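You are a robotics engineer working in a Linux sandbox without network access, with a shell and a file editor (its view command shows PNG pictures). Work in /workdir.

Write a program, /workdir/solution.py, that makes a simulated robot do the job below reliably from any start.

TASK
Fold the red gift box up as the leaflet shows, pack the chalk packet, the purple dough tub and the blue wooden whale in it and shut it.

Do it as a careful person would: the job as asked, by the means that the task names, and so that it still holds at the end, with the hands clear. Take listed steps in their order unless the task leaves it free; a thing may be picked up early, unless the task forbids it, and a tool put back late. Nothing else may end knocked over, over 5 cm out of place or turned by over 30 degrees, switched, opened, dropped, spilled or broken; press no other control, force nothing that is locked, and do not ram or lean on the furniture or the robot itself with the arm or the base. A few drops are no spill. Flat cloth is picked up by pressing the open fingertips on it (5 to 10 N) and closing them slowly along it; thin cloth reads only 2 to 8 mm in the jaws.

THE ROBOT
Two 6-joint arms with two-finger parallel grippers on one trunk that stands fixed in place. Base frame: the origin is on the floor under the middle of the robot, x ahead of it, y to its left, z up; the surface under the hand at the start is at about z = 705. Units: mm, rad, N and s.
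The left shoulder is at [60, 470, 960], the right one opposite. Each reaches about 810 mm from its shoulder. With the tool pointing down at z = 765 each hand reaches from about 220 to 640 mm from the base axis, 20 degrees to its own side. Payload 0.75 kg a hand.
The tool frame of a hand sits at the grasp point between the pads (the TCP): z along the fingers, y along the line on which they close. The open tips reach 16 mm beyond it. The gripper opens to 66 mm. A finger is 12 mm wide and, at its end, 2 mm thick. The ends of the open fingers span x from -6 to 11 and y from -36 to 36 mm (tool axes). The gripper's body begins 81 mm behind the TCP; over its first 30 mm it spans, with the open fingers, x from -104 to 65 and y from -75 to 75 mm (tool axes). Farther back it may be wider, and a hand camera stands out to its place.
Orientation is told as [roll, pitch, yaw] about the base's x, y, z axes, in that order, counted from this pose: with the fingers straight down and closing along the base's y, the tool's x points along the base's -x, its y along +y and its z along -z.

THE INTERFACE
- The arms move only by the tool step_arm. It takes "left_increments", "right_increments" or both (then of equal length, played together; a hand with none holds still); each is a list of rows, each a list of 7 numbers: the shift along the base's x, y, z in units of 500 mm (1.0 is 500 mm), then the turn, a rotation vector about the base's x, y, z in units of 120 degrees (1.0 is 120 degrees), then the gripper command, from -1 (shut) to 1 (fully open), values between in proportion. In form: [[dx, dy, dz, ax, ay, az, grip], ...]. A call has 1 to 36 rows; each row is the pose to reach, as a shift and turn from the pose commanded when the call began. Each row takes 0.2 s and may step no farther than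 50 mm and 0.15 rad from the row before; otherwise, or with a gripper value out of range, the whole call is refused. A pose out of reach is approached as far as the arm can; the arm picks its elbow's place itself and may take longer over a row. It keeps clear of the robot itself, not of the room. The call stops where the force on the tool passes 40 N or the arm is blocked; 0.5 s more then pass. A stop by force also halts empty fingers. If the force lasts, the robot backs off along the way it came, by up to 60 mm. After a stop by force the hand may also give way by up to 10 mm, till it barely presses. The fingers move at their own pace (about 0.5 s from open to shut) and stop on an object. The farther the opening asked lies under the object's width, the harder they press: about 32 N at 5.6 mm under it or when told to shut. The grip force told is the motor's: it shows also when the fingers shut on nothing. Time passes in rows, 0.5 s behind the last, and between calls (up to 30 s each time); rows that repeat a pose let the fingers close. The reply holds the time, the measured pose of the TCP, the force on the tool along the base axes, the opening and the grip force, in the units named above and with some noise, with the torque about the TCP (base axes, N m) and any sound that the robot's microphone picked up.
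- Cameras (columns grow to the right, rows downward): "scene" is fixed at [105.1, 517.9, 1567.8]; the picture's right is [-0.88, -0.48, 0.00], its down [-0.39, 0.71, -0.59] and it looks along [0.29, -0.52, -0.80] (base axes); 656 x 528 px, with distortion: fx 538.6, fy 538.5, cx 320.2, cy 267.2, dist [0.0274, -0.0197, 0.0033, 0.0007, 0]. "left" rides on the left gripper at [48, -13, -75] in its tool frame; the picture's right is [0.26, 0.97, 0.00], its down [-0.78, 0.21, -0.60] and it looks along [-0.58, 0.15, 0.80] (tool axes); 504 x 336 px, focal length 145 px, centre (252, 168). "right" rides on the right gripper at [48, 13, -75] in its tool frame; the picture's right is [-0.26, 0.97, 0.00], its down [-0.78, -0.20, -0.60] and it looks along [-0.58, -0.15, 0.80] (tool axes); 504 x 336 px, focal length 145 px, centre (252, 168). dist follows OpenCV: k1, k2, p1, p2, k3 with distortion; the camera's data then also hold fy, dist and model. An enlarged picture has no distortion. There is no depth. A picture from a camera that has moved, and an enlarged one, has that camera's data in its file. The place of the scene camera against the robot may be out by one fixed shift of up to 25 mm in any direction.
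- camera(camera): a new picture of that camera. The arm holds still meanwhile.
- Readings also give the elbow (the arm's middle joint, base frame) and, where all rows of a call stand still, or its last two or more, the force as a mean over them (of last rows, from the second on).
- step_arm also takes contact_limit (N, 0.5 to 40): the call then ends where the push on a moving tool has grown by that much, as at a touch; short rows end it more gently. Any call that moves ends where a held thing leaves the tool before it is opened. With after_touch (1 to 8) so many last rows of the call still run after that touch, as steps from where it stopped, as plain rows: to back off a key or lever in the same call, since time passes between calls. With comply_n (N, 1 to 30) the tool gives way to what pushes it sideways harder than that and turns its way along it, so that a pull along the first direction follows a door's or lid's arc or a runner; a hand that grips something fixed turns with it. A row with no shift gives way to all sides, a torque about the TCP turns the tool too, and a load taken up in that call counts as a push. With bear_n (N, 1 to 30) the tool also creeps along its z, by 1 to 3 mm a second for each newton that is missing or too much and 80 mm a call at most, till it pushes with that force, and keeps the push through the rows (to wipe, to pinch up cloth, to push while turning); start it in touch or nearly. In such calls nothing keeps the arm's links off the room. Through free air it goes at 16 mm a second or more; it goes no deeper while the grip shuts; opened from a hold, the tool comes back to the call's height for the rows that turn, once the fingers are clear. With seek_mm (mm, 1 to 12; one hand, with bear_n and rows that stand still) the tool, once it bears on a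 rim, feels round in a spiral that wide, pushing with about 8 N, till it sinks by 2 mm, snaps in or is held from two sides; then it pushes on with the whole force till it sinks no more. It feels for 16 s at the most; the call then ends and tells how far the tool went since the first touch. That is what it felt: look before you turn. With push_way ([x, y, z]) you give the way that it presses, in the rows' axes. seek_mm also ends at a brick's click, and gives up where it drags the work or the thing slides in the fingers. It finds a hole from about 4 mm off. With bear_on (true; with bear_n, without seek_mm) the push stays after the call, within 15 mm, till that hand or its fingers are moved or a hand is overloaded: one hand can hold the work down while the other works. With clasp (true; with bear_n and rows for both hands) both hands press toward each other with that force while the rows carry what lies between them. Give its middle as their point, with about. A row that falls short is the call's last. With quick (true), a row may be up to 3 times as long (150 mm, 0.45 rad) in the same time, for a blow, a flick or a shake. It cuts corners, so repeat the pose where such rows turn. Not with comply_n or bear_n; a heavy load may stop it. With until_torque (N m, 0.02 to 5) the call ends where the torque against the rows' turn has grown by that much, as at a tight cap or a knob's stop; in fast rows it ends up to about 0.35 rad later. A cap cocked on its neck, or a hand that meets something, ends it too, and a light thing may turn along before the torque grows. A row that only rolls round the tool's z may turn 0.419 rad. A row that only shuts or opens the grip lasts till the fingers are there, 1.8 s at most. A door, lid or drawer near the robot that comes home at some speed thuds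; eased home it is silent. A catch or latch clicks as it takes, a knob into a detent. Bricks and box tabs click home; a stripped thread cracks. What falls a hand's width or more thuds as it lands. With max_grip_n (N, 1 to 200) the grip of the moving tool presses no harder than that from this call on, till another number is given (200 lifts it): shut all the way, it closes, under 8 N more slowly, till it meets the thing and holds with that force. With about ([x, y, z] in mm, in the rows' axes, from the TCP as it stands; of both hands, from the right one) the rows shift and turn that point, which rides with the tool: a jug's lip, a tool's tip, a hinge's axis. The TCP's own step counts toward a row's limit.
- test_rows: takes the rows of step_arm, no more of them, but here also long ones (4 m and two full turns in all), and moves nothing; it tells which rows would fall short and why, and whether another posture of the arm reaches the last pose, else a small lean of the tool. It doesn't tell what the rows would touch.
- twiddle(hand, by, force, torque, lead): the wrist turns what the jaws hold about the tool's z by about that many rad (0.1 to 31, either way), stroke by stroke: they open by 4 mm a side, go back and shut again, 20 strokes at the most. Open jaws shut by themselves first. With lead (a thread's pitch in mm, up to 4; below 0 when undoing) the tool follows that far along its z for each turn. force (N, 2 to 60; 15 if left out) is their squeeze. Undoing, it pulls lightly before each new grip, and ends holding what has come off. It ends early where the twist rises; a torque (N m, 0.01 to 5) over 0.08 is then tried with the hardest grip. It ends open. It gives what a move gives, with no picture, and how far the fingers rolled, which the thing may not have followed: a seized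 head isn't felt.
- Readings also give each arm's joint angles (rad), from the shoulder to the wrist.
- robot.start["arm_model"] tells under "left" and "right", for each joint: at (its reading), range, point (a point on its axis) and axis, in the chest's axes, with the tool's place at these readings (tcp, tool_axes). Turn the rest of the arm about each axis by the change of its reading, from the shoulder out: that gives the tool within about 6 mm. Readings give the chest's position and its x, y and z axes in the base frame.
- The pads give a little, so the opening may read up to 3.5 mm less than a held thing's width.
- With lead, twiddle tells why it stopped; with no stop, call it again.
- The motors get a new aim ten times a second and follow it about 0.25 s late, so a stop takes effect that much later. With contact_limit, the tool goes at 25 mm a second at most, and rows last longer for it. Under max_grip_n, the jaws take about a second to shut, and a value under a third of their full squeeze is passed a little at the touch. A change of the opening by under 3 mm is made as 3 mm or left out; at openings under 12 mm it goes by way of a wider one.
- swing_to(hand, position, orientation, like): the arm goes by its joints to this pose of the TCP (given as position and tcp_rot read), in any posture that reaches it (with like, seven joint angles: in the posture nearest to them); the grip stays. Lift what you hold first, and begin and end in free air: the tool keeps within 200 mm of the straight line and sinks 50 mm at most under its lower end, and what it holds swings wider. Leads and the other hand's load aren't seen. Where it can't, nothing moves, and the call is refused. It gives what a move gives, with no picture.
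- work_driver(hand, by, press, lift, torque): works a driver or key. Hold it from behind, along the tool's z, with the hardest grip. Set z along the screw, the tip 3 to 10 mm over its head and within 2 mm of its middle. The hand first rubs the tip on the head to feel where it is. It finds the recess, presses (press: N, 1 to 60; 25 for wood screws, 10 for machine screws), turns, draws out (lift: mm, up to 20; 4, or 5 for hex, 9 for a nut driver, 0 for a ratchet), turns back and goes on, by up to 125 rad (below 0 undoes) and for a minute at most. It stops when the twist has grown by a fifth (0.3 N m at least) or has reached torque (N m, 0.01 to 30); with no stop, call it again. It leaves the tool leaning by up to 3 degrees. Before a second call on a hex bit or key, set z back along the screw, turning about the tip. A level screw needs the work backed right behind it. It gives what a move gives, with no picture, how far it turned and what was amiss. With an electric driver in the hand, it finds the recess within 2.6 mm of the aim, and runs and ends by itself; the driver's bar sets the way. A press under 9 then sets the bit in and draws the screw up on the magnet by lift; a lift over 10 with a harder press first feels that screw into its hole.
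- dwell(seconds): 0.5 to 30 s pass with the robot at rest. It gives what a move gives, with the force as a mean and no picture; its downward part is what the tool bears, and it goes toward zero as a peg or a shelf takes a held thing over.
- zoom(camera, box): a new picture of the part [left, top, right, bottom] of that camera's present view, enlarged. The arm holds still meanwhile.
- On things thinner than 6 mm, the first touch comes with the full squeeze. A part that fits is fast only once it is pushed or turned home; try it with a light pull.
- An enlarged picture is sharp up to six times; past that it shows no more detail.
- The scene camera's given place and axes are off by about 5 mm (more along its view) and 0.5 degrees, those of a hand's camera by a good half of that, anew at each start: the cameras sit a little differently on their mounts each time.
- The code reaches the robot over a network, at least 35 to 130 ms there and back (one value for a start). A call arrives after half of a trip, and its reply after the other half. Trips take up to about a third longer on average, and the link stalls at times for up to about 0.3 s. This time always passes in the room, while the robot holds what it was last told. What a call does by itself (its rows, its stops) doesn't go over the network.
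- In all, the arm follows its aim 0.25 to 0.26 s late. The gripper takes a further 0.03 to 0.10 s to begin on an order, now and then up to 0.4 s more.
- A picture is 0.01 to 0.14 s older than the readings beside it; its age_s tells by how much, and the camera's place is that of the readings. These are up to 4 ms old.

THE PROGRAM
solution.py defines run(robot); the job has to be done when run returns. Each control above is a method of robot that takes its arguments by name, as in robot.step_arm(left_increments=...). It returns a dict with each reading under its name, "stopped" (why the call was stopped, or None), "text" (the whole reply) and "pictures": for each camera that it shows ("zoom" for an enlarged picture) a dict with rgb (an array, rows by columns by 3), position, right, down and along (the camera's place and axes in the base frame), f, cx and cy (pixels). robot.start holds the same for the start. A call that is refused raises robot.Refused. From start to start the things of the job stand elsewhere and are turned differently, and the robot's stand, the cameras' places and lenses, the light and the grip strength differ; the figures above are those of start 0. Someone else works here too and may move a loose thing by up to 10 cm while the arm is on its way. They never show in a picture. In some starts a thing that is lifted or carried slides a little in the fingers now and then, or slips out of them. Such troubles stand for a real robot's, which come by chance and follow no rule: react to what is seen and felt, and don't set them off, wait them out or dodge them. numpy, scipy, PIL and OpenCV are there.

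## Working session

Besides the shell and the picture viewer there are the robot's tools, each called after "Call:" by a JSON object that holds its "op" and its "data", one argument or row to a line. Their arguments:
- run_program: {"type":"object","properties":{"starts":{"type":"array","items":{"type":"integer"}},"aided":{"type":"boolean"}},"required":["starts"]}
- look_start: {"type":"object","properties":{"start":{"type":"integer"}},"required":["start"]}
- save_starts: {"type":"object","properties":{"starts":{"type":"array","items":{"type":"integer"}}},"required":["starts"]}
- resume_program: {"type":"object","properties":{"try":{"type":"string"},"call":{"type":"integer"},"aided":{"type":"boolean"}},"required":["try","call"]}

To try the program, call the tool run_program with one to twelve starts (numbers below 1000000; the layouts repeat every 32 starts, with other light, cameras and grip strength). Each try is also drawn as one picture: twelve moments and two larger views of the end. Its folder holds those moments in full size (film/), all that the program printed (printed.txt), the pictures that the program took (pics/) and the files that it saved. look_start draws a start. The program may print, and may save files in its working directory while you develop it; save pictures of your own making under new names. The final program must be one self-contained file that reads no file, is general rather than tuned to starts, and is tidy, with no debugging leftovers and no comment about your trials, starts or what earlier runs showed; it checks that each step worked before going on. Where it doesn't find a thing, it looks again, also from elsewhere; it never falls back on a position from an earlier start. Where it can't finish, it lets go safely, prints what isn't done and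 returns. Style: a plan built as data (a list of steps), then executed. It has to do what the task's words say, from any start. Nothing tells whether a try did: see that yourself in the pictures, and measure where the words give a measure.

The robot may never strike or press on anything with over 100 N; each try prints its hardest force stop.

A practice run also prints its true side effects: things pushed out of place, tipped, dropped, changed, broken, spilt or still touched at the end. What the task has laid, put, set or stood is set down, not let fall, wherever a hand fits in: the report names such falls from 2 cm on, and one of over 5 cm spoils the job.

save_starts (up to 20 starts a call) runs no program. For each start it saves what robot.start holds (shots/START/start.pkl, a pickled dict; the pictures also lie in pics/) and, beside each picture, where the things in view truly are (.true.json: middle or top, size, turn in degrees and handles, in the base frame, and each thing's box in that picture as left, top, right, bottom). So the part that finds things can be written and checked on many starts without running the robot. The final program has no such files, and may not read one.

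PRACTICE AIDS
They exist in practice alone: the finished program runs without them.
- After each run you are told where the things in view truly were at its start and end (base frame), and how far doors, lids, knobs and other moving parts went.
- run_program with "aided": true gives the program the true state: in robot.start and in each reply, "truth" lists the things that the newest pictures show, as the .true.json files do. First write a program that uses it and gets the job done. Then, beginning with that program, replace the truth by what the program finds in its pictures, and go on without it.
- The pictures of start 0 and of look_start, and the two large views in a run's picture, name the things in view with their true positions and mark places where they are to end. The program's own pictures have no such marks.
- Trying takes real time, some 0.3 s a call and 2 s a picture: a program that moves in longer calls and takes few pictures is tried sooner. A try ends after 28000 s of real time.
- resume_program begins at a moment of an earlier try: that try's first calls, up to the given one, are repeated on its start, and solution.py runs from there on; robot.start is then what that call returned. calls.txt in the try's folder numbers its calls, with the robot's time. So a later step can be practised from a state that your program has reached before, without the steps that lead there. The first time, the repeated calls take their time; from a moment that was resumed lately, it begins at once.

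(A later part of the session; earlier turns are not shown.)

```bash
cd /workdir; cat src/m_plan.py; cat src/l_job.py
```

```text
# ---------------------------------------------------------------- the plan

def make_plan(box):
    """The steps in the leaflet's order. The flap is creased less than the wings, since its spring holds the lid shut."""
    sides = ('right', 'left') if box.axes[0, 0] > 0 else ('left', 'right')
    side, wing = Flap(51.5), Flap(43)
    return [
        *[Crease(f'{name} side', 86, side, most=160, inmost=-31) for name in sides],
        *[SweepEar(f'{name} {end} ear', 58) for end in ('front', 'back') for name in sides],
        Crease('inner wall', 43, Flap(50.5), most=95, inmost=-3, slack=14, hold=0.5),
        RaiseTop('wall top', 70),
        Crease('front wall', 39, Flap(58), most=82, inmost=-23, slack=6),
        *[Crease(f'{name} side', 84, side, most=97, inmost=-30, slack=20, hold=0.5) for name in sides],
        RollIn(),
        *[Crease(f'{name} lid wing', 90, wing, most=160, inmost=-30, slack=4) for name in sides],
        Crease('lid flap', 60, wing, most=118, inmost=-30, slack=6, hold=0.5),
        *[TuckEar(f'{name} back ear', 86, slack=4) for name in sides],
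        RaiseLid('back wall', 30),
        Pack(CHALK, (-34, 0), 90),
        Pack(TUB, (34, 39), 90),
        Pack(WHALE, (33, -19), 0),
        Shut(),
    ]


# ---------------------------------------------------------------- the job

class Job:
    """The two hands, and what is known of the box, the presents and the room."""

    def __init__(self, robot):
        self.session = Session(robot)
        self.left, self.right = Hand(self.session, 'left'), Hand(self.session, 'right')
        self.box = self.room = None
        self.doubts = {}        # how far each bend may be off (degrees)
        self.places = {}        # where each present was last seen, and its yaw
        self.surveyed = False   # whether the box has been seen whole since it was last touched

    # ---- getting about

    @property
    def safe_height(self):
        return max(TABLE + 50, self.box.top if self.box else 0) + 45

    def over(self, hand, pose):
        return hand.arm.pulled_in(raised(pose, max(0, self.safe_height - fingertips(pose)[2])))

    def approach(self, hand, pose):
        """Bring an empty hand to a pose from above."""
        if fingertips(hand.pose())[2] < self.safe_height - 10:
            hand.move(self.over(hand, hand.goal))
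        if hand.gap < OPEN - 2:
            hand.move((None, None, OPEN), (None,), (None,), max_grip_n=200)
        hand.swing(self.over(hand, pose))
        if fingertips(pose)[2] < self.safe_height and hand.fly(hand.arm.pulled_in(pose)):
            raise Failed('the hand met something on its way down')

    def park(self, hand):
        spot = np.array([330, 1.1 * hand.arm.shoulder[1], TABLE + 320])
        if np.linalg.norm(hand.pose()[0] - spot) > 40:
            self.approach(hand, (spot, DOWN))

    def make_way_for(self, hand):
        self.park(self.right if hand is self.left else self.left)

    def look_at(self, hand, point, yaws, distance, slants=()):
        self.approach(hand, lookout(hand, self.room, point, yaws, distance, slants))

    # ---- keeping track of the box

    def expect(self, bends, doubt):
        self.box = self.box.bent(bends)
        self.doubts |= dict.fromkeys(bends, doubt)

    def lock(self, bends):
        """Take note of creases that can no longer move."""
        self.box = self.box.bent(bends)
        self.doubts = {name: doubt for name, doubt in self.doubts.items() if name not in bends}

    def refit(self, box, cam, spread, least_share):
        """Fit the box to a picture, and keep the result if enough of its edges bear it out."""
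        box, covariance, share = fit_box(box, cam, spread, self.doubts)
        if share > least_share:
            self.box = box
            left = np.maximum(2.5, 1.5 * np.sqrt(np.diag(covariance)[6:]))
            self.doubts = {name: min(doubt, new, 8) for (name, doubt), new in zip(self.doubts.items(), left)}
        return share > least_share

    def rescan(self, box, cam, fresh, least_share):
        """Search a picture for bends that have just changed, given with their doubts, and then fit the whole box."""
        for name, doubt in fresh.items():
            box = fit_box(box, cam, [4, 4, 1, 0.2, 0.2, 1.5], {other: 3 for other in self.doubts if other != name})[0]
            box = box.bent({name: scan_bend([(box, cam)], name, box.bends[name], doubt)})
        return self.refit(box, cam, [4, 4, 2, 0.3, 0.3, 1.5], least_share)

    def survey(self):
        """Find the box and its bends from high above it, looking wider and from elsewhere if need be."""
        fresh, yaws = {name: doubt for name, doubt in self.doubts.items() if doubt > 10}, np.array([0, 180])
        outer = [name for name in fresh if name != 'wall top']      # from beyond that one, the inner wall is seen edge-on
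        for reach, swivel, turned, distance in ((40, 10, 0, 420), (160, 40, 0, 460), (260, 180, 70, 460), (260, 180, -70, 460)):
            cam = self.overview(reach, turned + yaws, distance, outer if reach < 100 else [])
            box = locate_box(self.box, cam, reach, self.box.yaw + np.arange(-swivel, swivel + 1, 5))[0]
            if self.rescan(box, cam, fresh, 0.8 - reach / 1500):
                break
        else:
            raise Failed('the box is not to be seen')
        # One view leaves two bends open for a low panel at the box's side, and tends to make it look flat.
        low = {name: self.box.bends[name] for name in fresh if PANELS[name][2][0] and self.box.bends[name] < 60}
        unsure = {name: doubt for name, doubt in fresh.items() if self.doubts[name] > 5 or reach > 100 or name in low}
        if unsure:
            first, cam = (self.box, cam), self.overview(40, yaws + 50, 330, [*unsure], 1)
            self.rescan(self.box, cam, unsure, 0.7)
            for name, bend in low.items():
                both = bend, self.box.bends[name]
                self.box = self.box.bent({name: max(both) if np.ptp(both) < 16 else scan_bend([first, (self.box, cam)], name, 30, 14)})
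        self.box, self.surveyed = self.box.placed(*self.box.origin[:2], self.box.yaw), True

    def overview(self, reach, yaws, distance, panels=(), across=0):
        """A picture of the box, from over its middle or from beyond the outer edges of some panels."""
        corners = np.vstack(self.box.corners())
        middle = (corners.min(0) + corners.max(0)) / 2
        if panels:
            outer = np.mean([SAMPLES[name][0].mean(0) + 60 * PANELS[name][2] for name in panels], 0)
            x, y, z = self.box.local(middle)
            point = self.box.at(x + across * (outer[0] - x), min(outer[1], self.box.local(corners)[:, 1].max() + 30), z)
        self.look_at(self.left, point if panels else middle, self.box.yaw + yaws, distance)
        return self.left.view(corners + reach * np.sign(corners - middle) * (1, 1, 0))

    def tell_apart(self, cam, states, doubt):
        """Take the box to be in that one of some states which fits a picture best. Gives it, and the share of edges found."""
        fits = []
        for bends in states:
            box = locate_box(self.box.bent(bends), cam, 60, self.box.yaw + np.arange(-15, 16, 5))[0]
            fits.append((*fit_box(box, cam, [4, 4, 2, 0.3, 0.3, 1.5], {}), bends))
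        box, _, share, bends = max(fits, key=lambda fit: fit[2])
        self.box = box.placed(*box.origin[:2], box.yaw)
        self.expect(bends, doubt)
        return bends, share

    def look_before(self, hand, pose):
        """Look at the box from just above where the hand is going, so that the arm's errors cancel."""
        self.surveyed = False
        self.approach(hand, raised(pose, 110))
        cam = hand.view()
        if not self.refit(self.box, cam, [3, 3, 2, 0.3, 0.3, 0.7], 0.65):
            self.doubts = dict.fromkeys(self.doubts, 10)
            if not self.refit(self.box, cam, [5, 5, 2, 0.3, 0.3, 1.5], 0.5):
                raise Failed('the box is not where it was')

    # ---- keeping track of the presents

    def on_ground(self, place):
        """The point of the box's floor, the tray's floor or the table under a place."""
        return np.r_[place[:2], TABLE + (CARD if self.box.holds(place) else TRAY_FLOOR * self.room.in_tray(place))]

    def find(self, present):
        """Look for a present where it was last, then farther round, then in the box and in the tray."""
        last = self.places[present.name][0]
        for point, reach, yaws in ((last, 110, (0, 180)), (last, 220, (90, -90)), (self.box.origin, 220, (45, -135)),
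                                   (self.room.tray[0], 260, (45, -135))):
            hand, point = self.left if point[1] > 0 else self.right, self.on_ground(point)
            self.make_way_for(hand)
            self.look_at(hand, point, yaws, 200 + reach)
            cam = hand.view(point + block(*[(-reach - 40, reach + 40)] * 2, 0, 0))
            seen = present.find(cam, point, reach, self.room.is_open)
            if seen:
                self.places[present.name] = self.on_ground(seen[0]), seen[1]
                return
        raise Failed(f'the {present.name} is not to be seen')

    # ---- moving the box

    def take_wall(self, hand, pose, force):
        if hand.fly(jaws(shifted(pose, -55 * pose[1][:, 2]), 38), jaws(pose, 38), within=1.5):
            raise Failed('the hand met something on its way down')
        hand.grip(force)
        if not 1 < hand.gap < 14:
            raise Failed('the hand has missed the wall')

    def leave_wall(self, hand):
        hand.move((None, None, 34), (None,), (None,))
        hand.move(shifted(hand.goal, -60 * hand.goal[1][:, 2]))

    def handles(self, box):
        """Poses by which the box can be moved: holding a side that stands, or else pressing on its floor."""
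        sides = [name for name in ('left side', 'right side') if box.bends[name] > 60]
        if not sides:
            return [Section(box.at(0, y), box.axes[:, axis], Z, flip).pose(0, CARD, 0, OPEN, 0)
                    for y, axis in ((40, 0), (40, 1)) for flip in (1, -1)]
        return [box.section(name, flip).pose(*(26 * toward(box.bends[name])[:2]), box.bends[name] - 90, 0, 0)
                for name in sides for flip in (1, -1)]

    def move_box(self, route):
        """Slide the box along the route, as far as one hold can take it. True if that is about all the way."""
        hand = self.left
        tracks = list(zip(*[self.handles(self.box.placed(*place)) for place in route]))

        def range_of(index):
            eases = [float(ease_of(hand, self.room, *stacked(tracks[index][:n + 1]))) for n in range(len(route))]
            clear = self.box.distance(on_hand(BODY, *tracks[index][0][:2])).min() > 5
            return clear, sum(ease > 0.2 for ease in eases), eases[-1] if eases[-1] > 0.2 else eases[0]

        index = max(range(len(tracks)), key=range_of)
        count = max(2, range_of(index)[1])
        self.look_before(hand, tracks[index][0])
        first = self.handles(self.box)[index]
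        track = [shifted(pose, first[0] - tracks[index][0][0]) for pose in tracks[index][:count]]
        if first[2] == OPEN:
            plant(hand, first, 8)
            bear(hand, hand.path([first, *track, track[-1]], step=8), 12)
            hand.move(raised(jaws(hand.pose(), OPEN), 40))
        else:
            self.take_wall(hand, first, 20)
            hand.move(*[raised(pose, 1) for pose in track], (None,), step=12, swivel=0.06)
            self.leave_wall(hand)
        moved = self.box.placed(*route[count - 1])
        self.places |= {name: (moved.at(*self.box.local(place)), yaw + moved.yaw - self.box.yaw)
                        for name, (place, yaw) in self.places.items() if self.box.holds(place)}
        self.box = moved
        return count >= len(route) - 1

    def make_room(self, step, later):
        """Move the box till the hands can do this step, and give the variant that they do most easily."""
        settled = self.room.clearance(np.vstack(self.box.corners())).min() > 0      # strokes may drag it against things
        for moves in range(6):
            places = Places(self.box, self.room, False)
            eases = step.eases(self, places, [places.here])[:, 0]
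            if max(eases) > 0.55 - 0.1 * moves and settled:
                break
            handles = self.handles(self.box)
            may_turn = handles[0][2] < OPEN or moves > 0        # a flat blank is turned only if sliding it isn't enough
            route = find_route(self.box, self.room, [{self.left: [pose]} for pose in handles], may_turn,
                               [partial(other.eases, self) for other in (step, *later[:7])])
            settled = len(route) == 1 or self.move_box(route)
            if len(route) > 1:
                self.survey()
            elif may_turn:
                break
        if max(eases) < -0.3:
            raise Failed('there is no place where the hands can do it')
        return step.variants[int(np.argmax(eases))]

    # ---- getting to know the place

    def calibrate(self, hand, first, point, box, trust):
        pictures = [first]
        for pose in calibration_poses(hand.arm, point):
            if is_clear(self.room, pose):
                hand.fly(pose)
                pictures.append(hand.picture())
        box, agreeing = calibrate(hand.arm, pictures, box, trust)
        hand.goal = (*hand.pose(), OPEN)
        return box, agreeing, pictures

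    def find_blank(self):
        """Find the flat blank, and learn the left arm's errors from it. Gives the pictures taken."""
        for x, y, yaw in ((400, 280, 0), (400, 280, 180), (380, 100, 90), (380, 480, -90)):
            point = np.array([x, y, TABLE])
            self.look_at(self.left, point, (yaw,), 460)
            first = self.left.picture()
            box, cover = locate_box(Box(point, np.eye(3)), self.left.arm.camera(first), 280, np.arange(0, 360, 6))
            if cover > 0.4:
                point = np.clip(box.origin, (350, 250, 0), (450, 400, TABLE))
                box, agreeing, pictures = self.calibrate(self.left, first, point, box, 40)
                if agreeing >= 4:
                    self.box = box
                    return pictures
        raise Failed('the flat box is not to be seen')

    def find_presents(self):
        """Find the tray and what lies in it. Gives the tray and the pictures taken."""
        hand, pictures, point = self.right, [], np.array([420, -150, TABLE + TRAY_FLOOR])
        for yaw, reach in ((90, 260), (90, 200), (-90, 260), (0, 260), (180, 260)):
            self.look_at(hand, point, (yaw,), 440)
            pictures.append(hand.picture(point + block((-reach, reach), (-reach, reach), 0, 0)))
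            cam = hand.arm.camera(pictures[-1])
            tub = TUB.find(cam, point, reach)
            if tub and np.linalg.norm(tub[0] - point) < 40:
                found = {present: present.find(cam, tub[0], 125) for present in (CHALK, TUB, WHALE)}
                if all(found.values()):
                    self.places = {present.name: place for present, place in found.items()}
                    return find_tray(cam, tub[0]), pictures
            point = tub[0] if tub else point
        raise Failed('the presents are not to be seen')

    def look_round(self):
        self.park(self.right)
        pictures = self.find_blank()
        for y, yaw in ((420, 0), (130, 0), (480, -90)):
            self.look_at(self.left, np.array([520, y, TABLE]), (yaw,), 440)
            pictures.append(self.left.picture())
        cams = [self.left.arm.camera(picture) for picture in pictures]
        self.survey()
        self.park(self.left)
        end = min((self.box.at(0, y) for y in (-110, 230)), key=lambda point: point[1])
        end[0] = max(end[0], 350)       # well away from the robot's own body
        self.look_at(self.right, end, (90, -90), 420)
        pictures = self.calibrate(self.right, self.right.picture(), end, self.box, 5)[2]
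        tray, more = self.find_presents()
        self.room = Room(cams + [self.right.arm.camera(picture) for picture in pictures + more], self.box, tray)
        self.park(self.right)

    # ---- working through the plan

    def let_go(self):
        """Open both hands and lift them clear."""
        for hand in (self.left, self.right):
            if fingertips(hand.pose())[2] < self.safe_height - 10:
                if hand.gap > 25 and hand.squeeze > 4:
                    hand.touch(fingertips(hand.pose())[2] - TABLE)
                hand.move(jaws(hand.pose(), min(OPEN, hand.gap + 20)), (None,), (None,), max_grip_n=200)
                hand.move(self.over(hand, hand.goal))
        self.park(self.right)

    def carry_out(self, step, later):
        """Try a step till it is seen to be done."""
        tries, mishaps, trouble = 0, 0, Failed('it has not worked in several tries')
        while True:
            spent = tries >= step.tries or mishaps > 4
            try:
                if not self.surveyed:
                    self.survey()
                if step.done(self) or spent and step.will_do(self):
                    return
                if spent:
                    raise trouble
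                variant = self.make_room(step, later)
                self.surveyed = False
                step.perform(self, variant)
                tries += 1
            except Failed as why:
                if spent:
                    raise
                print(f'Trying again to {step.name}, since {why}.')
                mishaps, trouble, self.surveyed = mishaps + 1, why, False
                self.let_go()
```

```bash
cd /workdir; for s in 343 346 375 338; do echo "--- $s"; sed -n '/shut the lid/,$p' runs/162_start$s/log.txt | sed 's/llw=.*@/@/' | cut -c1-170 | head -60; done
```

```text
--- 343
== mark 974 21 shut the lid t2135
 try (180, -30) ease 0.8
  l 979 0.87  417,184/-24 [-1 -2  1] wt=85/91 iw=95/88 
   sh 982 l[ -2 240 115] F[-3 -1  0] bw=42 l=7 lf=67 @418,187 y-25 t0 
   sh 983 l[ -4  80 152] F[ 2  0 -2] bw=82 l=12 lf=67 @418,187 y-25 t0 
   sh 984 l[ -2  -2 111] F[2 1 1] bw=90 l=56 lf=67 @417,185 y-25 t0 
   sh 985 r[  0 -90 136] F[ 0 -2  2] bw=90 l=57 lf=67 @417,184 y-25 t0 
   sh 986 l[ -3  -3 111] F[ 0  1 -1] r[  0 -65 111] F[-1 -4  2] bw=90 l=56 lf=88 @417,183 y-25 t0 
   sh 987 l[ -4  -4 104] F[2 0 2] r[  1 -61  96] F[-2 -5  4] bw=85 l=68 lf=95 @417,183 y-25 t0 
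   sh 988 l[ -2 -13  97] F[1 1 2] r[  1 -63  82] F[-2 -4  1] bw=85 l=73 lf=98 @420,188 y-25 t0 
   sh 989 l[ -3 -23  87] F[0 0 2] r[  3 -67  72] F[-2 -4  3] bw=86 l=80 lf=93 @422,194 y-26 t0 
   sh 990 l[ -2 -29  81] F[0 1 3] r[  2 -68  67] F[-2 -4  1] bw=86 l=83 lf=92 @423,196 y-26 t0 
   sh 991 l[ -4 -31  75] F[0 0 2] r[  2 -77  68] F[ 2  3 -2] bw=86 l=86 lf=92 @423,196 y-26 t0 
   sh 992 r[   2 -117  151] F[ 2  3 -2] bw=86 l=86 lf=91 @423,196 y-26 t0 
   sh 993 l[ -2 -38  56] F[-4  5  9] bw=86 l=94 lf=85 @422,196 y-26 t0 
   sh 997 l[ -5 -18 161] F[ 1  0 -1] bw=88 l=95 lf=85 @424,194 y-27 t0 
   sh 998 r[   4 -116  229] F[ 0  1 -2] bw=88 l=95 lf=85 @424,194 y-27 t0 
   sh 999 r[   4 -115  231] F[ 0  2 -1] bw=88 l=95 lf=85 @424,194 y-27 t0 
 told 0 0.92 bw=88 fw=89 iw=88 lbe=90 lfe=90 @424,194,706 y-27 t0
 inspect 1006 0.92 0.84 0.80 0.77 0.77 0.26 True bw=88 fw=89 iw=88 lbe=90 lfe=90 @424,194,706 y-27 t0
== mark 1006 end
bw=88 fw=89 iw=88 lbe=90 lfe=90 @424,194,706 y-27 t0
 MISHAP 1006 None g65.9,65.9
--- 346
== mark 1056 21 shut the lid t2369
 try (0, 0) ease 1.6
  l 1061 0.94  395,113/-15 [5 0 2] wt=85/91 iw=95/88 
   sh 1064 l[  4 229 116] F[-3  0  1] bw=42 l=8 lf=70 @390,114 y-15 t0 
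   sh 1065 l[  3  73 154] F[ 3  0 -3] bw=42 l=13 lf=70 @390,114 y-15 t0 
   sh 1066 l[  2  -9 110] F[-2  3  2] bw=90 l=55 lf=70 @390,113 y-15 t0 
   sh 1067 r[  3 -87 135] F[-2 -2  1] bw=90 l=55 lf=70 @390,112 y-16 t0 
   sh 1068 l[  2  -9 110] F[ 3  0 -1] r[  5 -63 112] F[-1 -2  2] bw=90 l=55 lf=84 @390,111 y-16 t0 
   sh 1069 l[  2 -12 105] F[-1  2  3] r[  5 -59  97] F[-2 -4  2] bw=86 l=64 lf=94 @390,111 y-16 t0 
   sh 1070 l[  2 -17  96] F[-1  3  2] r[  7 -59  83] F[-2 -3  2] bw=85 l=72 lf=101 @390,113 y-16 t0 
   sh 1071 l[  2 -26  86] F[0 3 2] r[  9 -62  72] F[-2 -4  2] bw=86 l=78 lf=100 @392,119 y-17 t0 
   sh 1072 l[  3 -34  80] F[-1  1  3] r[  9 -65  69] F[-2 -3  2] bw=86 l=81 lf=93 @393,124 y-17 t0 
   sh 1073 l[  3 -36  75] F[-2  2  2] r[  7 -74  68] F[ 1  3 -2] bw=86 l=84 lf=92 @393,124 y-17 t0 
   sh 1074 r[   6 -115  150] F[ 2  3 -2] bw=86 l=84 lf=92 @393,124 y-17 t0 
   sh 1075 l[  1 -42  54] F[-2  2  2] bw=86 l=94 lf=86 @393,124 y-17 t0 
   sh 1079 l[ -1 -23 159] F[ 0  0 -1] bw=88 l=95 lf=85 @393,124 y-17 t0 
   sh 1080 r[   7 -113  228] F[-1  0 -1] bw=88 l=95 lf=85 @393,124 y-17 t0 
   sh 1081 r[   7 -113  231] F[ 1  1 -2] bw=88 l=95 lf=85 @393,124 y-17 t0 
 told 0 0.98 bw=88 fw=89 iw=88 lbe=90 lfe=90 @393,124,706 y-17 t0
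 inspect 1088 0.98 0.85 0.82 0.17 0.22 0.36 True bw=88 fw=89 iw=88 lbe=90 lfe=90 @393,124,706 y-17 t0
== mark 1088 end
bw=88 fw=89 iw=88 lbe=90 lfe=90 @393,124,706 y-17 t0
 MISHAP 1088 None g66.0,65.8
--- 375
== mark 1072 21 shut the lid t2378
 try (180, -30) ease 1.1
  l 1077 0.89  407,167/-22 [-2 -1 -1] wt=85/91 iw=95/88 
   sh 1081 l[ -1 240 112] F[-2 -2  1] bw=42 l=7 lf=69 @410,168 y-22 t0 
   sh 1082 l[ -2  79 152] F[ 3  0 -2] bw=83 l=12 lf=69 @410,168 y-22 t0 
   sh 1083 l[  0  -4 113] F[1 2 2] bw=90 l=56 lf=69 @410,168 y-22 t0 
   sh 1084 r[ -3 -91 135] F[-1 -4  1] bw=90 l=57 lf=69 @410,168 y-22 t0 
   sh 1085 l[ -1  -5 111] F[3 0 0] r[ -3 -68 110] F[-1 -3  2] bw=90 l=58 lf=85 @410,168 y-22 t0 
   sh 1086 l[ -2 -10 105] F[1 1 1] r[ -1 -64  96] F[-2 -3  2] bw=87 l=66 lf=96 @410,169 y-22 t0 
   sh 1087 l[  0 -18  98] F[0 0 2] r[  0 -66  82] F[-2 -4  2] bw=86 l=74 lf=95 @412,173 y-22 t0 
   sh 1088 l[ -1 -28  89] F[0 1 2] r[  0 -69  71] F[-2 -5  2] bw=86 l=80 lf=93 @414,178 y-23 t0 
   sh 1089 l[  0 -32  82] F[-1  1  2] r[  0 -69  67] F[-1 -2  2] bw=86 l=83 lf=92 @415,181 y-23 t0 
   sh 1090 l[  1 -34  77] F[0 0 2] r[  0 -79  66] F[ 1  3 -2] bw=86 l=86 lf=92 @415,181 y-23 t0 
   sh 1091 r[  -1 -119  148] F[ 2  3 -2] bw=86 l=86 lf=92 @415,181 y-23 t0 
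   sh 1092 l[ -2 -41  57] F[-3  3 10] bw=86 l=93 lf=87 @415,181 y-23 t0 
   sh 1096 l[ -5 -20 159] F[ 0 -1 -2] bw=88 l=94 lf=86 @416,179 y-23 t0 
   sh 1097 r[  -1 -119  226] F[ 0  1 -2] bw=88 l=94 lf=86 @416,179 y-23 t0 
   sh 1098 r[  -1 -118  227] F[ 0  0 -1] bw=88 l=94 lf=86 @416,179 y-23 t0 
 told 0 0.98 bw=88 fw=89 iw=88 lbe=90 lfe=90 @416,179,706 y-23 t0
 inspect 1105 0.98 0.84 0.81 0.68 0.20 0.54 True bw=88 fw=89 iw=88 lbe=90 lfe=90 @416,179,706 y-23 t0
== mark 1105 end
bw=88 fw=89 iw=88 lbe=90 lfe=90 @416,179,706 y-23 t0
 MISHAP 1105 None g66.0,66.0
--- 338
== mark 1108 21 shut the lid t2305
 try (0, 0) ease 1.7
  l 1113 0.84  409,92/0 [ 2 -1  0] wt=85/93 iw=95/86 
   sh 1118 l[  6 229 123] F[-1  0  2] bw=43 l=12 lf=68 @408,94 y1 t0 
   sh 1119 l[  7  66 156] F[-2  1  1] bw=84 l=19 lf=68 @408,94 y1 t0 
   sh 1120 l[  7   2 111] F[-1  2  2] bw=90 l=55 lf=68 @408,92 y1 t0 
   sh 1121 r[ -2 -90 133] F[-1 -2  1] bw=90 l=55 lf=68 @408,91 y1 t0 
   sh 1122 l[  7   2 111] F[0 3 2] r[  1 -66 108] F[-3 -3  1] bw=90 l=55 lf=88 @408,91 y1 t0 
   sh 1123 l[  7  -2 104] F[-1  2  2] r[  2 -65  95] F[-2 -4  2] bw=90 l=60 lf=97 @409,92 y1 t0 
   sh 1124 l[ 8 -5 95] F[-1  3  2] r[  5 -64  80] F[-1 -4  2] bw=87 l=70 lf=102 @409,92 y1 t0 
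   sh 1125 l[ 10 -12  88] F[1 2 1] r[  6 -65  70] F[-2 -3  1] bw=86 l=76 lf=102 @409,94 y1 t0 
   sh 1126 l[ 10 -19  79] F[-1  3  1] r[  7 -68  67] F[-2 -3  2] bw=87 l=82 lf=93 @408,101 y0 t0 
   sh 1127 l[  9 -22  76] F[0 2 3] r[  5 -75  68] F[ 2  2 -2] bw=87 l=84 lf=92 @408,101 y0 t0 
   sh 1128 r[   5 -115  150] F[ 3  2 -2] bw=87 l=84 lf=92 @408,101 y0 t0 
   sh 1129 l[  9 -28  53] F[-3  3  1] bw=88 l=94 lf=85 @408,101 y0 t0 
   sh 1133 l[  6  -7 163] F[-1 -1 -2] bw=88 l=94 lf=85 @408,101 y0 t0 
   sh 1134 r[   4 -111  234] F[ 0  0 -2] bw=88 l=94 lf=85 @408,101 y0 t0 
   sh 1135 r[   4 -112  235] F[3 2 0] bw=88 l=94 lf=85 @408,101 y0 t0 
 told 0 0.95 bw=88 fw=90 iw=86 lbe=90 lfe=90 @408,101,706 y0 t0
 inspect 1142 0.95 0.79 0.81 0.27 0.11 0.53 True bw=88 fw=90 iw=86 lbe=90 lfe=90 @408,101,706 y0 t0
== mark 1142 end
bw=88 fw=90 iw=86 lbe=90 lfe=90 @408,101,706 y0 t0
 MISHAP 1142 None g66.0,65.8
```

```bash
cd /workdir; cat src/b_arm.py
```

```text
# ---------------------------------------------------------------- the arms

class Arm:
    """Kinematics and friction of one arm. Its angles are: swivel, shoulder, elbow, roll, pitch, roll."""

    # Lag of each joint behind its aim (rad): constant, per load, per side, per side and load.
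    FRICTION = np.array([[0, 0, 4, 0], [0, 0, 8, 5], [0, 0, 6, 5], [0, 0, 3, 0], [0, 0, 4, 0], [0, 0, 5, 0]]) / 1000
    FRICTION_SPREAD = np.array([2, 12, 3, 4]) / 1000
    STIFFNESS = np.array([350, 350, 400, 140, 140, 100])     # N m per rad

    def __init__(self, start, name):
        model = start['arm_model'][name]
        shoulder, elbow, wrist = (np.array(model['point'][j]) for j in (1, 3, 5))
        self.shoulder = shoulder + np.round(start['chest position'], -1)
        self.upper, self.fore = np.linalg.norm(elbow - shoulder), np.linalg.norm(wrist - elbow)
        self.hand = np.linalg.norm(model['tcp'] - wrist)
        self.crank = model['at'][3] - math.acos(unit(elbow - shoulder) @ unit(wrist - elbow))
        self.sense = np.sign(model['axis'][0][2])
        self.limits = np.delete(model['range'], 2, 0) + np.array([0, 1, -1, 0, 0, 0])[:, None] * self.crank
        self.offsets = np.zeros(6)      # true joint angles less the read ones
        self.mount = np.zeros(6)        # shift and turn of the hand camera on its mount
        self.side = np.zeros(6)         # the way each joint last slid, -1 to 1
        self.friction = self.FRICTION.copy()
        self.lags = []
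        self.extra = np.zeros((2, 6))   # lag beyond that, as seen hereabouts, for either way of sliding

    def chain(self, q):
        """TCP, tool axes, and a point and the axis of every joint."""
        r, p, points, axes = np.eye(3), self.shoulder, [], []
        for axis, angle, length in zip((Z, Y, Y, Z, Y, Z), q, (0, self.upper, self.fore, 0, self.hand, 0)):
            points.append(p)
            axes.append(r @ axis)
            r = r @ rot(axis, angle)
            p = p + length * r[:, 2]
        return p, r, np.array(points), np.array(axes)

    def forward(self, q):
        return self.chain(q)[:2]

    def inverse(self, p, r, near=None):
        d = p - self.hand * r[:, 2] - self.shoulder
        bend = math.acos(np.clip((d @ d - self.upper ** 2 - self.fore ** 2) / (2 * self.upper * self.fore), -1, 1))
        tilt = math.atan2(math.hypot(d[0], d[1]), d[2]) - math.atan2(self.fore * math.sin(bend),
                                                                     self.upper + self.fore * math.cos(bend))
        swivel = math.atan2(d[1], d[0])
        m = (rot(Z, swivel) @ rot(Y, tilt + bend)).T @ r
        q = np.array([swivel, tilt, bend, math.atan2(m[1, 2], m[0, 2]), math.acos(np.clip(m[2, 2], -1, 1)),
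                      math.atan2(m[2, 1], -m[2, 0])])
        if near is not None:
            q += 2 * np.pi * np.round((near - q) / (2 * np.pi))
        return q

    def margins(self, p, r):
        """How far (rad) paths, which run along the last axis, keep from the joint limits and from singular postures."""
        d = p - self.hand * r[..., 2] - self.shoulder
        out = np.hypot(d[..., 0], d[..., 1])
        stretch = (np.sum(d * d, -1) - self.upper ** 2 - self.fore ** 2) / (2 * self.upper * self.fore)
        bend = np.arccos(np.clip(stretch, -1, 1))
        tilt = np.arctan2(out, d[..., 2]) - np.arctan2(self.fore * np.sin(bend), self.upper + self.fore * np.cos(bend))
        swivel = np.arctan2(d[..., 1], d[..., 0])
        angles = np.stack([swivel, tilt + bend], -1)
        m = Rotation.from_euler('ZY', angles.reshape(-1, 2)).inv().as_matrix().reshape(r.shape) @ r
        q = np.stack([swivel, tilt, bend, np.unwrap(np.arctan2(m[..., 1, 2], m[..., 0, 2])),
                      np.arccos(np.clip(m[..., 2, 2], -1, 1)), np.unwrap(np.arctan2(m[..., 2, 1], -m[..., 2, 0]))], -1)
        q -= self.offsets
        return np.min([(q - self.limits[:, 0]).min(-1), (self.limits[:, 1] - q).min(-1), 2 * (q[..., 4] - 0.1),
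                       q[..., 2] - 0.2 - np.maximum(stretch - 1, 0), (out - 130) / 300], 0).min(-1)

    def margin(self, poses):
        return float(self.margins(np.array([pose[0] for pose in poses]), np.array([pose[1] for pose in poses])))

    def pulled_in(self, pose):
        """The pose, moved level toward the shoulder if the arm would have to stretch for it."""
        d = pose[0] - self.hand * pose[1][:, 2] - self.shoulder
        excess = math.hypot(d[0], d[1]) - math.sqrt(max(0, (self.upper + self.fore - 12) ** 2 - d[2] ** 2))
        return shifted(pose, -max(0, excess) * toward(heading(d)))

    def steps(self, q, to):
        """Joint angles from q to others, in steps that are short enough for a row."""
        count = 1 + int(np.abs(to - q).max() / 0.2)
        while True:
            angles = np.linspace(q, to, count + 1)
            poses = [self.forward(at) for at in angles]
            if all(np.linalg.norm(p2 - p) < 45 and np.linalg.norm(log_rot(r2 @ r.T)) < 0.135
                   for (p, r), (p2, r2) in zip(poses, poses[1:])):
                return angles[1:]
            count += 1

    def robot_angles(self, q):
        s = self.sense
        return [float(v) for v in (s * q[0], q[1] - self.crank, 0, q[2] + self.crank, s * q[3], q[4], s * q[5])]

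    def friction_terms(self, q, side):
        p, r, points, axes = self.chain(q)
        masses = [((points[1] + points[2]) / 2, 1), ((points[2] + points[4]) / 2, 3),
                  (p - 120 * r[:, 2] - 10 * r[:, 0], 5)]
        load = 0.0012 * sum(np.sum(axes * np.cross(c - points, -Z), 1) * (np.arange(6) <= last) for c, last in masses)
        return np.stack([np.ones(6), load, side, side * np.abs(load)], 1)

    def lag(self, q, side):
        return (np.sum(self.friction_terms(q, side) * self.friction, 1)
                + self.extra[0] * (1 - side) / 2 + self.extra[1] * (1 + side) / 2)

    def give(self, q, force):
        """How far the joints give when the fingertips exert this force."""
        p, r, points, axes = self.chain(q)
        return np.cross(axes, p + TIP * r[:, 2] - points) @ force / 1000 / self.STIFFNESS

    def learn(self, q, side, lag, slid):
        """Refit the friction to the lags seen after free moves, the latest counting most."""
        self.lags = self.lags[-59:] + [(self.friction_terms(q, side), lag, slid)]
        terms, lags, used = (np.array(v) for v in zip(*self.lags))
        weights = used * 0.93 ** np.arange(len(lags))[::-1, None] / 0.003 ** 2
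        for j in range(6):
            f, w = terms[:, j], weights[:, j]
            self.friction[j] = self.FRICTION[j] + np.linalg.solve(
                f.T @ (f * w[:, None]) + np.diag(self.FRICTION_SPREAD ** -2),
                f.T @ (w * (lags[:, j] - f @ self.FRICTION[j])))

    def camera(self, picture, offsets=None, mount=None, angles=None):
        """The picture with its camera where it truly was, or where it is at other joint angles."""
        offsets = self.offsets if offsets is None else offsets
        mount = self.mount if mount is None else mount
        p, r = self.forward(picture['angles'])
        true_p, true_r = self.forward((picture['angles'] if angles is None else angles) + offsets)
        m = true_r @ exp_rot(mount[3:]) @ r.T
        return dict(picture, position=true_p + true_r @ (r.T @ (picture['position'] - p) + mount[:3]),
                    **{k: m @ picture[k] for k in ('right', 'down', 'along')})


class Hand:
    """Moves one hand through poses (TCP, tool axes, jaw gap) given as they truly are."""

    def __init__(self, session, name):
        self.session, self.name = session, name
        self.arm = Arm(session.last, name)
        self.aim = self.read()          # the pose that the robot has been told
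        self.exact = False              # whether that is known rather than reckoned
        self.most_push = 27.0           # the hardest that it is asked to press (N)
        self.goal = (*self.read(), self.gap)
        self.lens = dict(session.last['pictures'][name], angles=self.angles())

    def reading(self, key):
        return self.session.last[f'{self.name}_{key}']

    @property
    def gap(self):
        return self.reading('finger_gap')

    @property
    def squeeze(self):
        return self.reading('gripper_force')

    def read(self):
        return np.array(self.reading('position')), Rotation.from_euler('xyz', self.reading('tcp_rot')).as_matrix() @ DOWN

    def angles(self):
        near = np.delete(self.reading('joint angles'), 2) * [self.arm.sense, 1, 1, self.arm.sense, 1, self.arm.sense]
        return self.arm.inverse(*self.read(), near)

    def pose(self):
        return self.arm.forward(self.angles() + self.arm.offsets)

    def picture(self, of=None):
        """A picture from this hand, enlarged round some points if they are given."""
        self.session.call('dwell', seconds=0.5)
        if of is None:
            shot = self.session.call('camera', camera=self.name)['pictures'][self.name]
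        else:
            size = np.array(self.lens['rgb'].shape[1::-1])
            pixels = np.clip(project(self.arm.camera(self.lens, angles=self.angles()), of), 0, size)
            half = size * np.clip((np.ptp(pixels, axis=0) / size).max(), 1 / 6, 0.98) / 2
            middle = np.clip((pixels.min(0) + pixels.max(0)) / 2, half, size - half)
            frame = np.r_[middle - half, middle + half].round().astype(int).tolist()
            shot = self.session.call('zoom', camera=self.name, box=frame)['pictures']['zoom']
        return dict(shot, angles=self.angles(), gap=self.gap, red=redness(shot['rgb']),
                    hidden=behind_fingers(shot, self.read(), self.gap))

    def view(self, of=None):
        return self.arm.camera(self.picture(of))

    def swing(self, pose):
        """Go by the joints through free air. This also makes the aim known exactly."""
        q = self.arm.inverse(*pose[:2]) - self.arm.offsets
        before = self.angles()
        self.aim, self.exact, self.arm.extra = self.arm.forward(q), True, np.zeros((2, 6))
        stopped = self.session.call('swing_to', hand=self.name, position=self.aim[0].tolist(), like=self.arm.robot_angles(q),
                                    orientation=Rotation.from_matrix(self.aim[1] @ DOWN).as_euler('xyz').tolist())['stopped']
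        if stopped:
            self.halt(before, self.goal[2], stopped)
            raise Failed('the arm met something on its way')
        self.arm.side = np.clip(self.arm.side + (self.angles() - before) / 0.001, -1, 1)
        self.goal = (*self.pose(), self.goal[2])

    def path(self, waypoints, step=30.0, swivel=0.09):
        """Poses along straight lines through the waypoints; None keeps that part of the pose."""
        (p, r, g), poses = self.goal, []
        for waypoint in waypoints:
            p2, r2, g2 = (old if new is None else new for old, new in zip((p, r, g), (*waypoint, None, None)))
            v = log_rot(r2 @ r.T)
            n = max(1, math.ceil(np.linalg.norm(p2 - p) / step), math.ceil(np.linalg.norm(v) / swivel))
            poses += [(p + (p2 - p) * t, exp_rot(v * t) @ r, g + (g2 - g) * t) for t in np.arange(1, n + 1) / n]
            p, r, g = np.asarray(p2, float), r2, g2
        return poses

    def rows(self, poses, pushes, trimming=False):
        """For each pose, joint aims that lead it by the joints' lag and give, in steps that the robot takes."""
        arm, rows = self.arm, []
        q, side, told = self.angles() + arm.offsets, arm.side, arm.inverse(*self.aim, self.angles())
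        if not trimming and np.linalg.norm(self.pose()[0] - self.goal[0]) < 2.5:
            q = arm.inverse(*self.goal[:2], q)      # so small a miss isn't worth reversing a joint
        for index, (pose, push) in enumerate(zip(poses, pushes)):
            new = arm.inverse(*pose[:2], q)
            side = np.clip(side + (new - q) / 0.001, -1, 1)
            aim = new - arm.offsets + arm.lag(new, side) + arm.give(new, -push * Z)
            rows += [dict(index=index, goal=pose, angles=angles, side=side) for angles in arm.steps(told, aim)]
            q, told = new, aim
        return rows

    def increment(self, row):
        (p0, r0), (p, r) = self.aim, self.arm.forward(row['angles'])
        return [*((p - p0) / 500).tolist(), *(log_rot(r @ r0.T) / math.radians(120)).tolist(),
                float(np.clip(2 * row['goal'][2] / OPEN - 1, -1, 1))]

    def arrive(self, row):
        self.aim, self.goal, self.arm.side = self.arm.forward(row['angles']), row['goal'], row['side']

    def halt(self, before, gap, why):
        """Take note of where a stop has left the hand."""
        self.arm.side = np.clip(self.arm.side + (self.angles() - before) / 0.001, -1, 1)
        self.goal, self.exact = (*self.pose(), gap), False
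        self.aim = self.arm.forward(self.angles() + self.arm.lag(self.angles(), self.arm.side) * ('measured one' not in why))

    def play(self, poses, push=0.0, free=False, carrying=False, **options):
        """Run through the poses, pressing down with push (N). Returns why the robot stopped early, or None."""
        pushes = np.broadcast_to(push, len(poses))
        rows = self.rows(poses, pushes, free)
        while rows:
            increments = list(takewhile(lambda v: np.linalg.norm(v[3:6]) < 1, map(self.increment, rows[:36])))
            last, before = rows[len(increments) - 1], self.angles()
            stopped = self.session.call('step_arm', **{f'{self.name}_increments': increments}, **options)['stopped']
            if stopped:
                at = re.search(r'row (\d+)', stopped)
                last = rows[min(int(at[1]), len(increments)) - 1] if at else last
                self.halt(before, last['goal'][2], stopped)
                if carrying or 'left the tool' not in stopped:
                    return stopped
                rest = last['index'] + 1        # card that slides out of the jaws is no reason to stop
                return self.play(poses[rest:], pushes[rest:], **options)
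            self.arrive(last)
            rows = rows[len(increments):]
            self.exact &= 'bear_n' not in options
            if free:
                q, side = self.angles(), last['side']
                if self.exact:
                    self.arm.learn(q, side, last['angles'] - q, (q - before) * side > 0.006)
                self.arm.extra += (last['angles'] - q - self.arm.lag(q, side)) * [side < -0.9, side > 0.9]
        return None

    def move(self, *waypoints, step=30.0, swivel=0.09, **options):
        return self.play(self.path(waypoints, step, swivel), **options)

    def fly(self, *waypoints, within=None):
        """Move through free air, easing in; with a tolerance, trim what error is left."""
        poses = [self.goal] + self.path(waypoints)
        (p, r, _), (p2, r2, g) = poses[-2:]
        v = log_rot(r2 @ r.T)
        stopped = self.play(poses[1:-1] + [(p + (p2 - p) * t, exp_rot(v * t) @ r, g) for t in (0.6, 0.85, 1)], free=True)
        for _ in range(4):
            if stopped or within is None or np.linalg.norm(self.pose()[0] - p2) < within:
                break
            stopped = self.play([self.goal] * 2, free=True)
        return stopped

    def grip(self, force):
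        """Shut the jaws with this force, and wait till they rest."""
        self.move((None, None, 0), (None,), (None,), max_grip_n=force)
        before = np.inf
        while before - self.gap > 0.7:
            before = self.gap
            self.session.call('dwell', seconds=0.5)

    def touch(self, depth, force=5):
        """Sink slowly by up to depth. True if the hand met something."""
        return self.move((self.goal[0] - depth * Z,), step=0.7, contact_limit=force) is not None


def play_together(tracks, **options):
    """Run both hands through their poses, which lie close together, in step. Returns why they stopped early, or None."""
    session = next(iter(tracks)).session
    rows = {hand: hand.rows(poses, np.zeros(len(poses))) for hand, poses in tracks.items()}
    count = max(map(len, rows.values()))
    for first in range(0, count, 36):
        part = {hand: (own + own[-1:] * count)[first:min(count, first + 36)] for hand, own in rows.items()}
        before = {hand: hand.angles() for hand in tracks}
        stopped = session.call('step_arm', **{f'{hand.name}_increments': [hand.increment(row) for row in own]
                                              for hand, own in part.items()}, **options)['stopped']
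        for hand, own in part.items():
            hand.halt(before[hand], own[-1]['goal'][2], stopped) if stopped else hand.arrive(own[-1])
        if stopped:
            return stopped
    return None


class Session:
    """The robot with its latest readings."""

    def __init__(self, robot):
        self.robot, self.last, self.clicks = robot, robot.start, 0

    def call(self, name, **arguments):
        try:
            reply = getattr(self.robot, name)(**arguments)
        except self.robot.Refused as why:
            raise Failed(f'the robot refused a move ({why})') from why
        if 'left_position' in reply:
            self.last = reply
        short = re.search('hand out of reach.*', reply['text'])
        if short and not reply['stopped']:
            reply['stopped'] = short[0]     # a row that falls short ends the call too
        self.clicks += sum(line.count('click') for line in reply['text'].splitlines() if line.startswith('heard'))
        return reply
```

```bash
cd /workdir; cat r.py; cat mk.sh; cat full.py; grep -n "def tool" -A8 src/a_base.py; grep -n "^FINGERS\|^BODY\|^TIP\|^OPEN" -A2 src/*.py; grep -n "def lid_point" -A6 src/*.py; cat lib.py
```

```text
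_pt=play_together
def play_together(t,**o):
    DEV['n']=DEV.get('n',0)+1
    r=_pt(t,**o);log('  seg',DEV['n'],r and r[:40],tstate())
    return 'x' if DEV['n'] in(1,2) else r
def run(robot):
    j=restore(robot,'156_start147/st/994');work(j,21);j.let_go();j.park(j.left)
#!/bin/bash
cd /workdir; cat src/[a-x]_*.py dev.py "$@" > solution.py; python3 -m py_compile solution.py
python3 chk.py solution.py
def run(robot):
    begin(robot);j=Job(robot)
    try: j.look_round()
    except Failed as e: log('FAILED',e);return
    work(j)
    j.let_go();j.park(j.left)
75:def tool(yaw, lean_to=0.0, lean=0.0):
76-    """Tool axes: turned by yaw, with the wrist leaning toward the heading lean_to."""
77-    return turn((-sind(lean_to), cosd(lean_to), 0), lean) @ turn(Z, yaw) @ DOWN
78-
79-
80-def leaned(pose, pivot, change):
81-    """The pose turned about a point."""
82-    return (pivot + change @ (pose[0] - pivot), change @ pose[1], *pose[2:])
83-
src/a_base.py:20:TIP = 16.0                          # fingertips beyond the TCP
src/a_base.py:21:OPEN = 66.0                         # widest jaw
src/a_base.py-22-TABLE = 705.0                       # height of the table top
src/a_base.py-23-
--
src/h_place.py:8:FINGERS = both_sides([(2, 36, 16), (15, 55, -30), (-15, 55, -30)])
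src/h_place.py:9:BODY = both_sides([(0, 62, -55), (18, 76, -72), (-18, 76, -72), (0, 76, -98), (0, 30, -72), (64, 28, -71), (64, 28, -93),
src/h_place.py-10-                   (-75, 24, -95), (-115, 24, -95), (-115, 24, -135), (35, 35, -200), (-35, 35, -200)])
src/h_place.py-11-
src/i_skills.py:347:def lid_point(wall, lid, far):
src/i_skills.py-348-    """(e, h) from the back crease of a point on the outside of the lid, this far from its own crease."""
src/i_skills.py-349-    return (np.array([0, CARD / 2]) + 51 * toward(wall)[:2] + far * toward(wall + lid)[:2]
src/i_skills.py-350-            + CARD / 2 * toward(wall + lid - 90)[:2])
src/i_skills.py-351-
src/i_skills.py-352-
src/i_skills.py-353-class RaiseLid(Bend):
import sys,pickle
exec(open('solution.py').read())
class U(pickle.Unpickler):
    def persistent_load(s,n): return None if n=='ROBOT' else globals()[n]
def load(f):
    run=f.split('/')[0]
    j,d=U(open('runs/'+f+'.pkl','rb')).load();j.room=U(open('runs/'+run+'/st/room.pkl','rb')).load();DEV.update(d);j.left.most_push=27;return j
def roomimg(j,box=None):
    h=(j.room.clear<=0).sum(2)*7
    im=cv2.applyColorMap(np.clip(h,0,255).astype('u1'),cv2.COLORMAP_JET);im[h==0]=255
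    im=cv2.resize(im,None,fx=3,fy=3,interpolation=0)
    for c in (box or j.box).corners():
        cv2.polylines(im,[(((c-j.room.corner)[:,1::-1])/7*3).astype('i4')],True,(0,0,200),1)
    return im[::-1,::-1].copy()
def look(run,n):
    d=pickle.load(open('runs/%s/looks/%s.pkl'%(run,n),'rb'));d['cam']['red']=redness(d['cam']['rgb'])
    for k in('prior','got','truth'):
        if d[k]: b=Box(0,0);b.__dict__.update(d[k]);d[k]=b
    return d
def gam(a,g=.6): return ((a/255.)**g*255).astype('u1')[...,::-1].copy()
def draw(d,box=None,scale=1):
    im=cv2.resize(gam(d['cam']['rgb']),None,fx=scale,fy=scale)
    _,_,p,n,band=visible_edges(box or d['got'],d['cam'])
    for q,b in zip(p,band): cv2.circle(im,tuple((q*scale).astype(int)),1,(255,255,0) if b else(0,255,0),-1)
    return im
```

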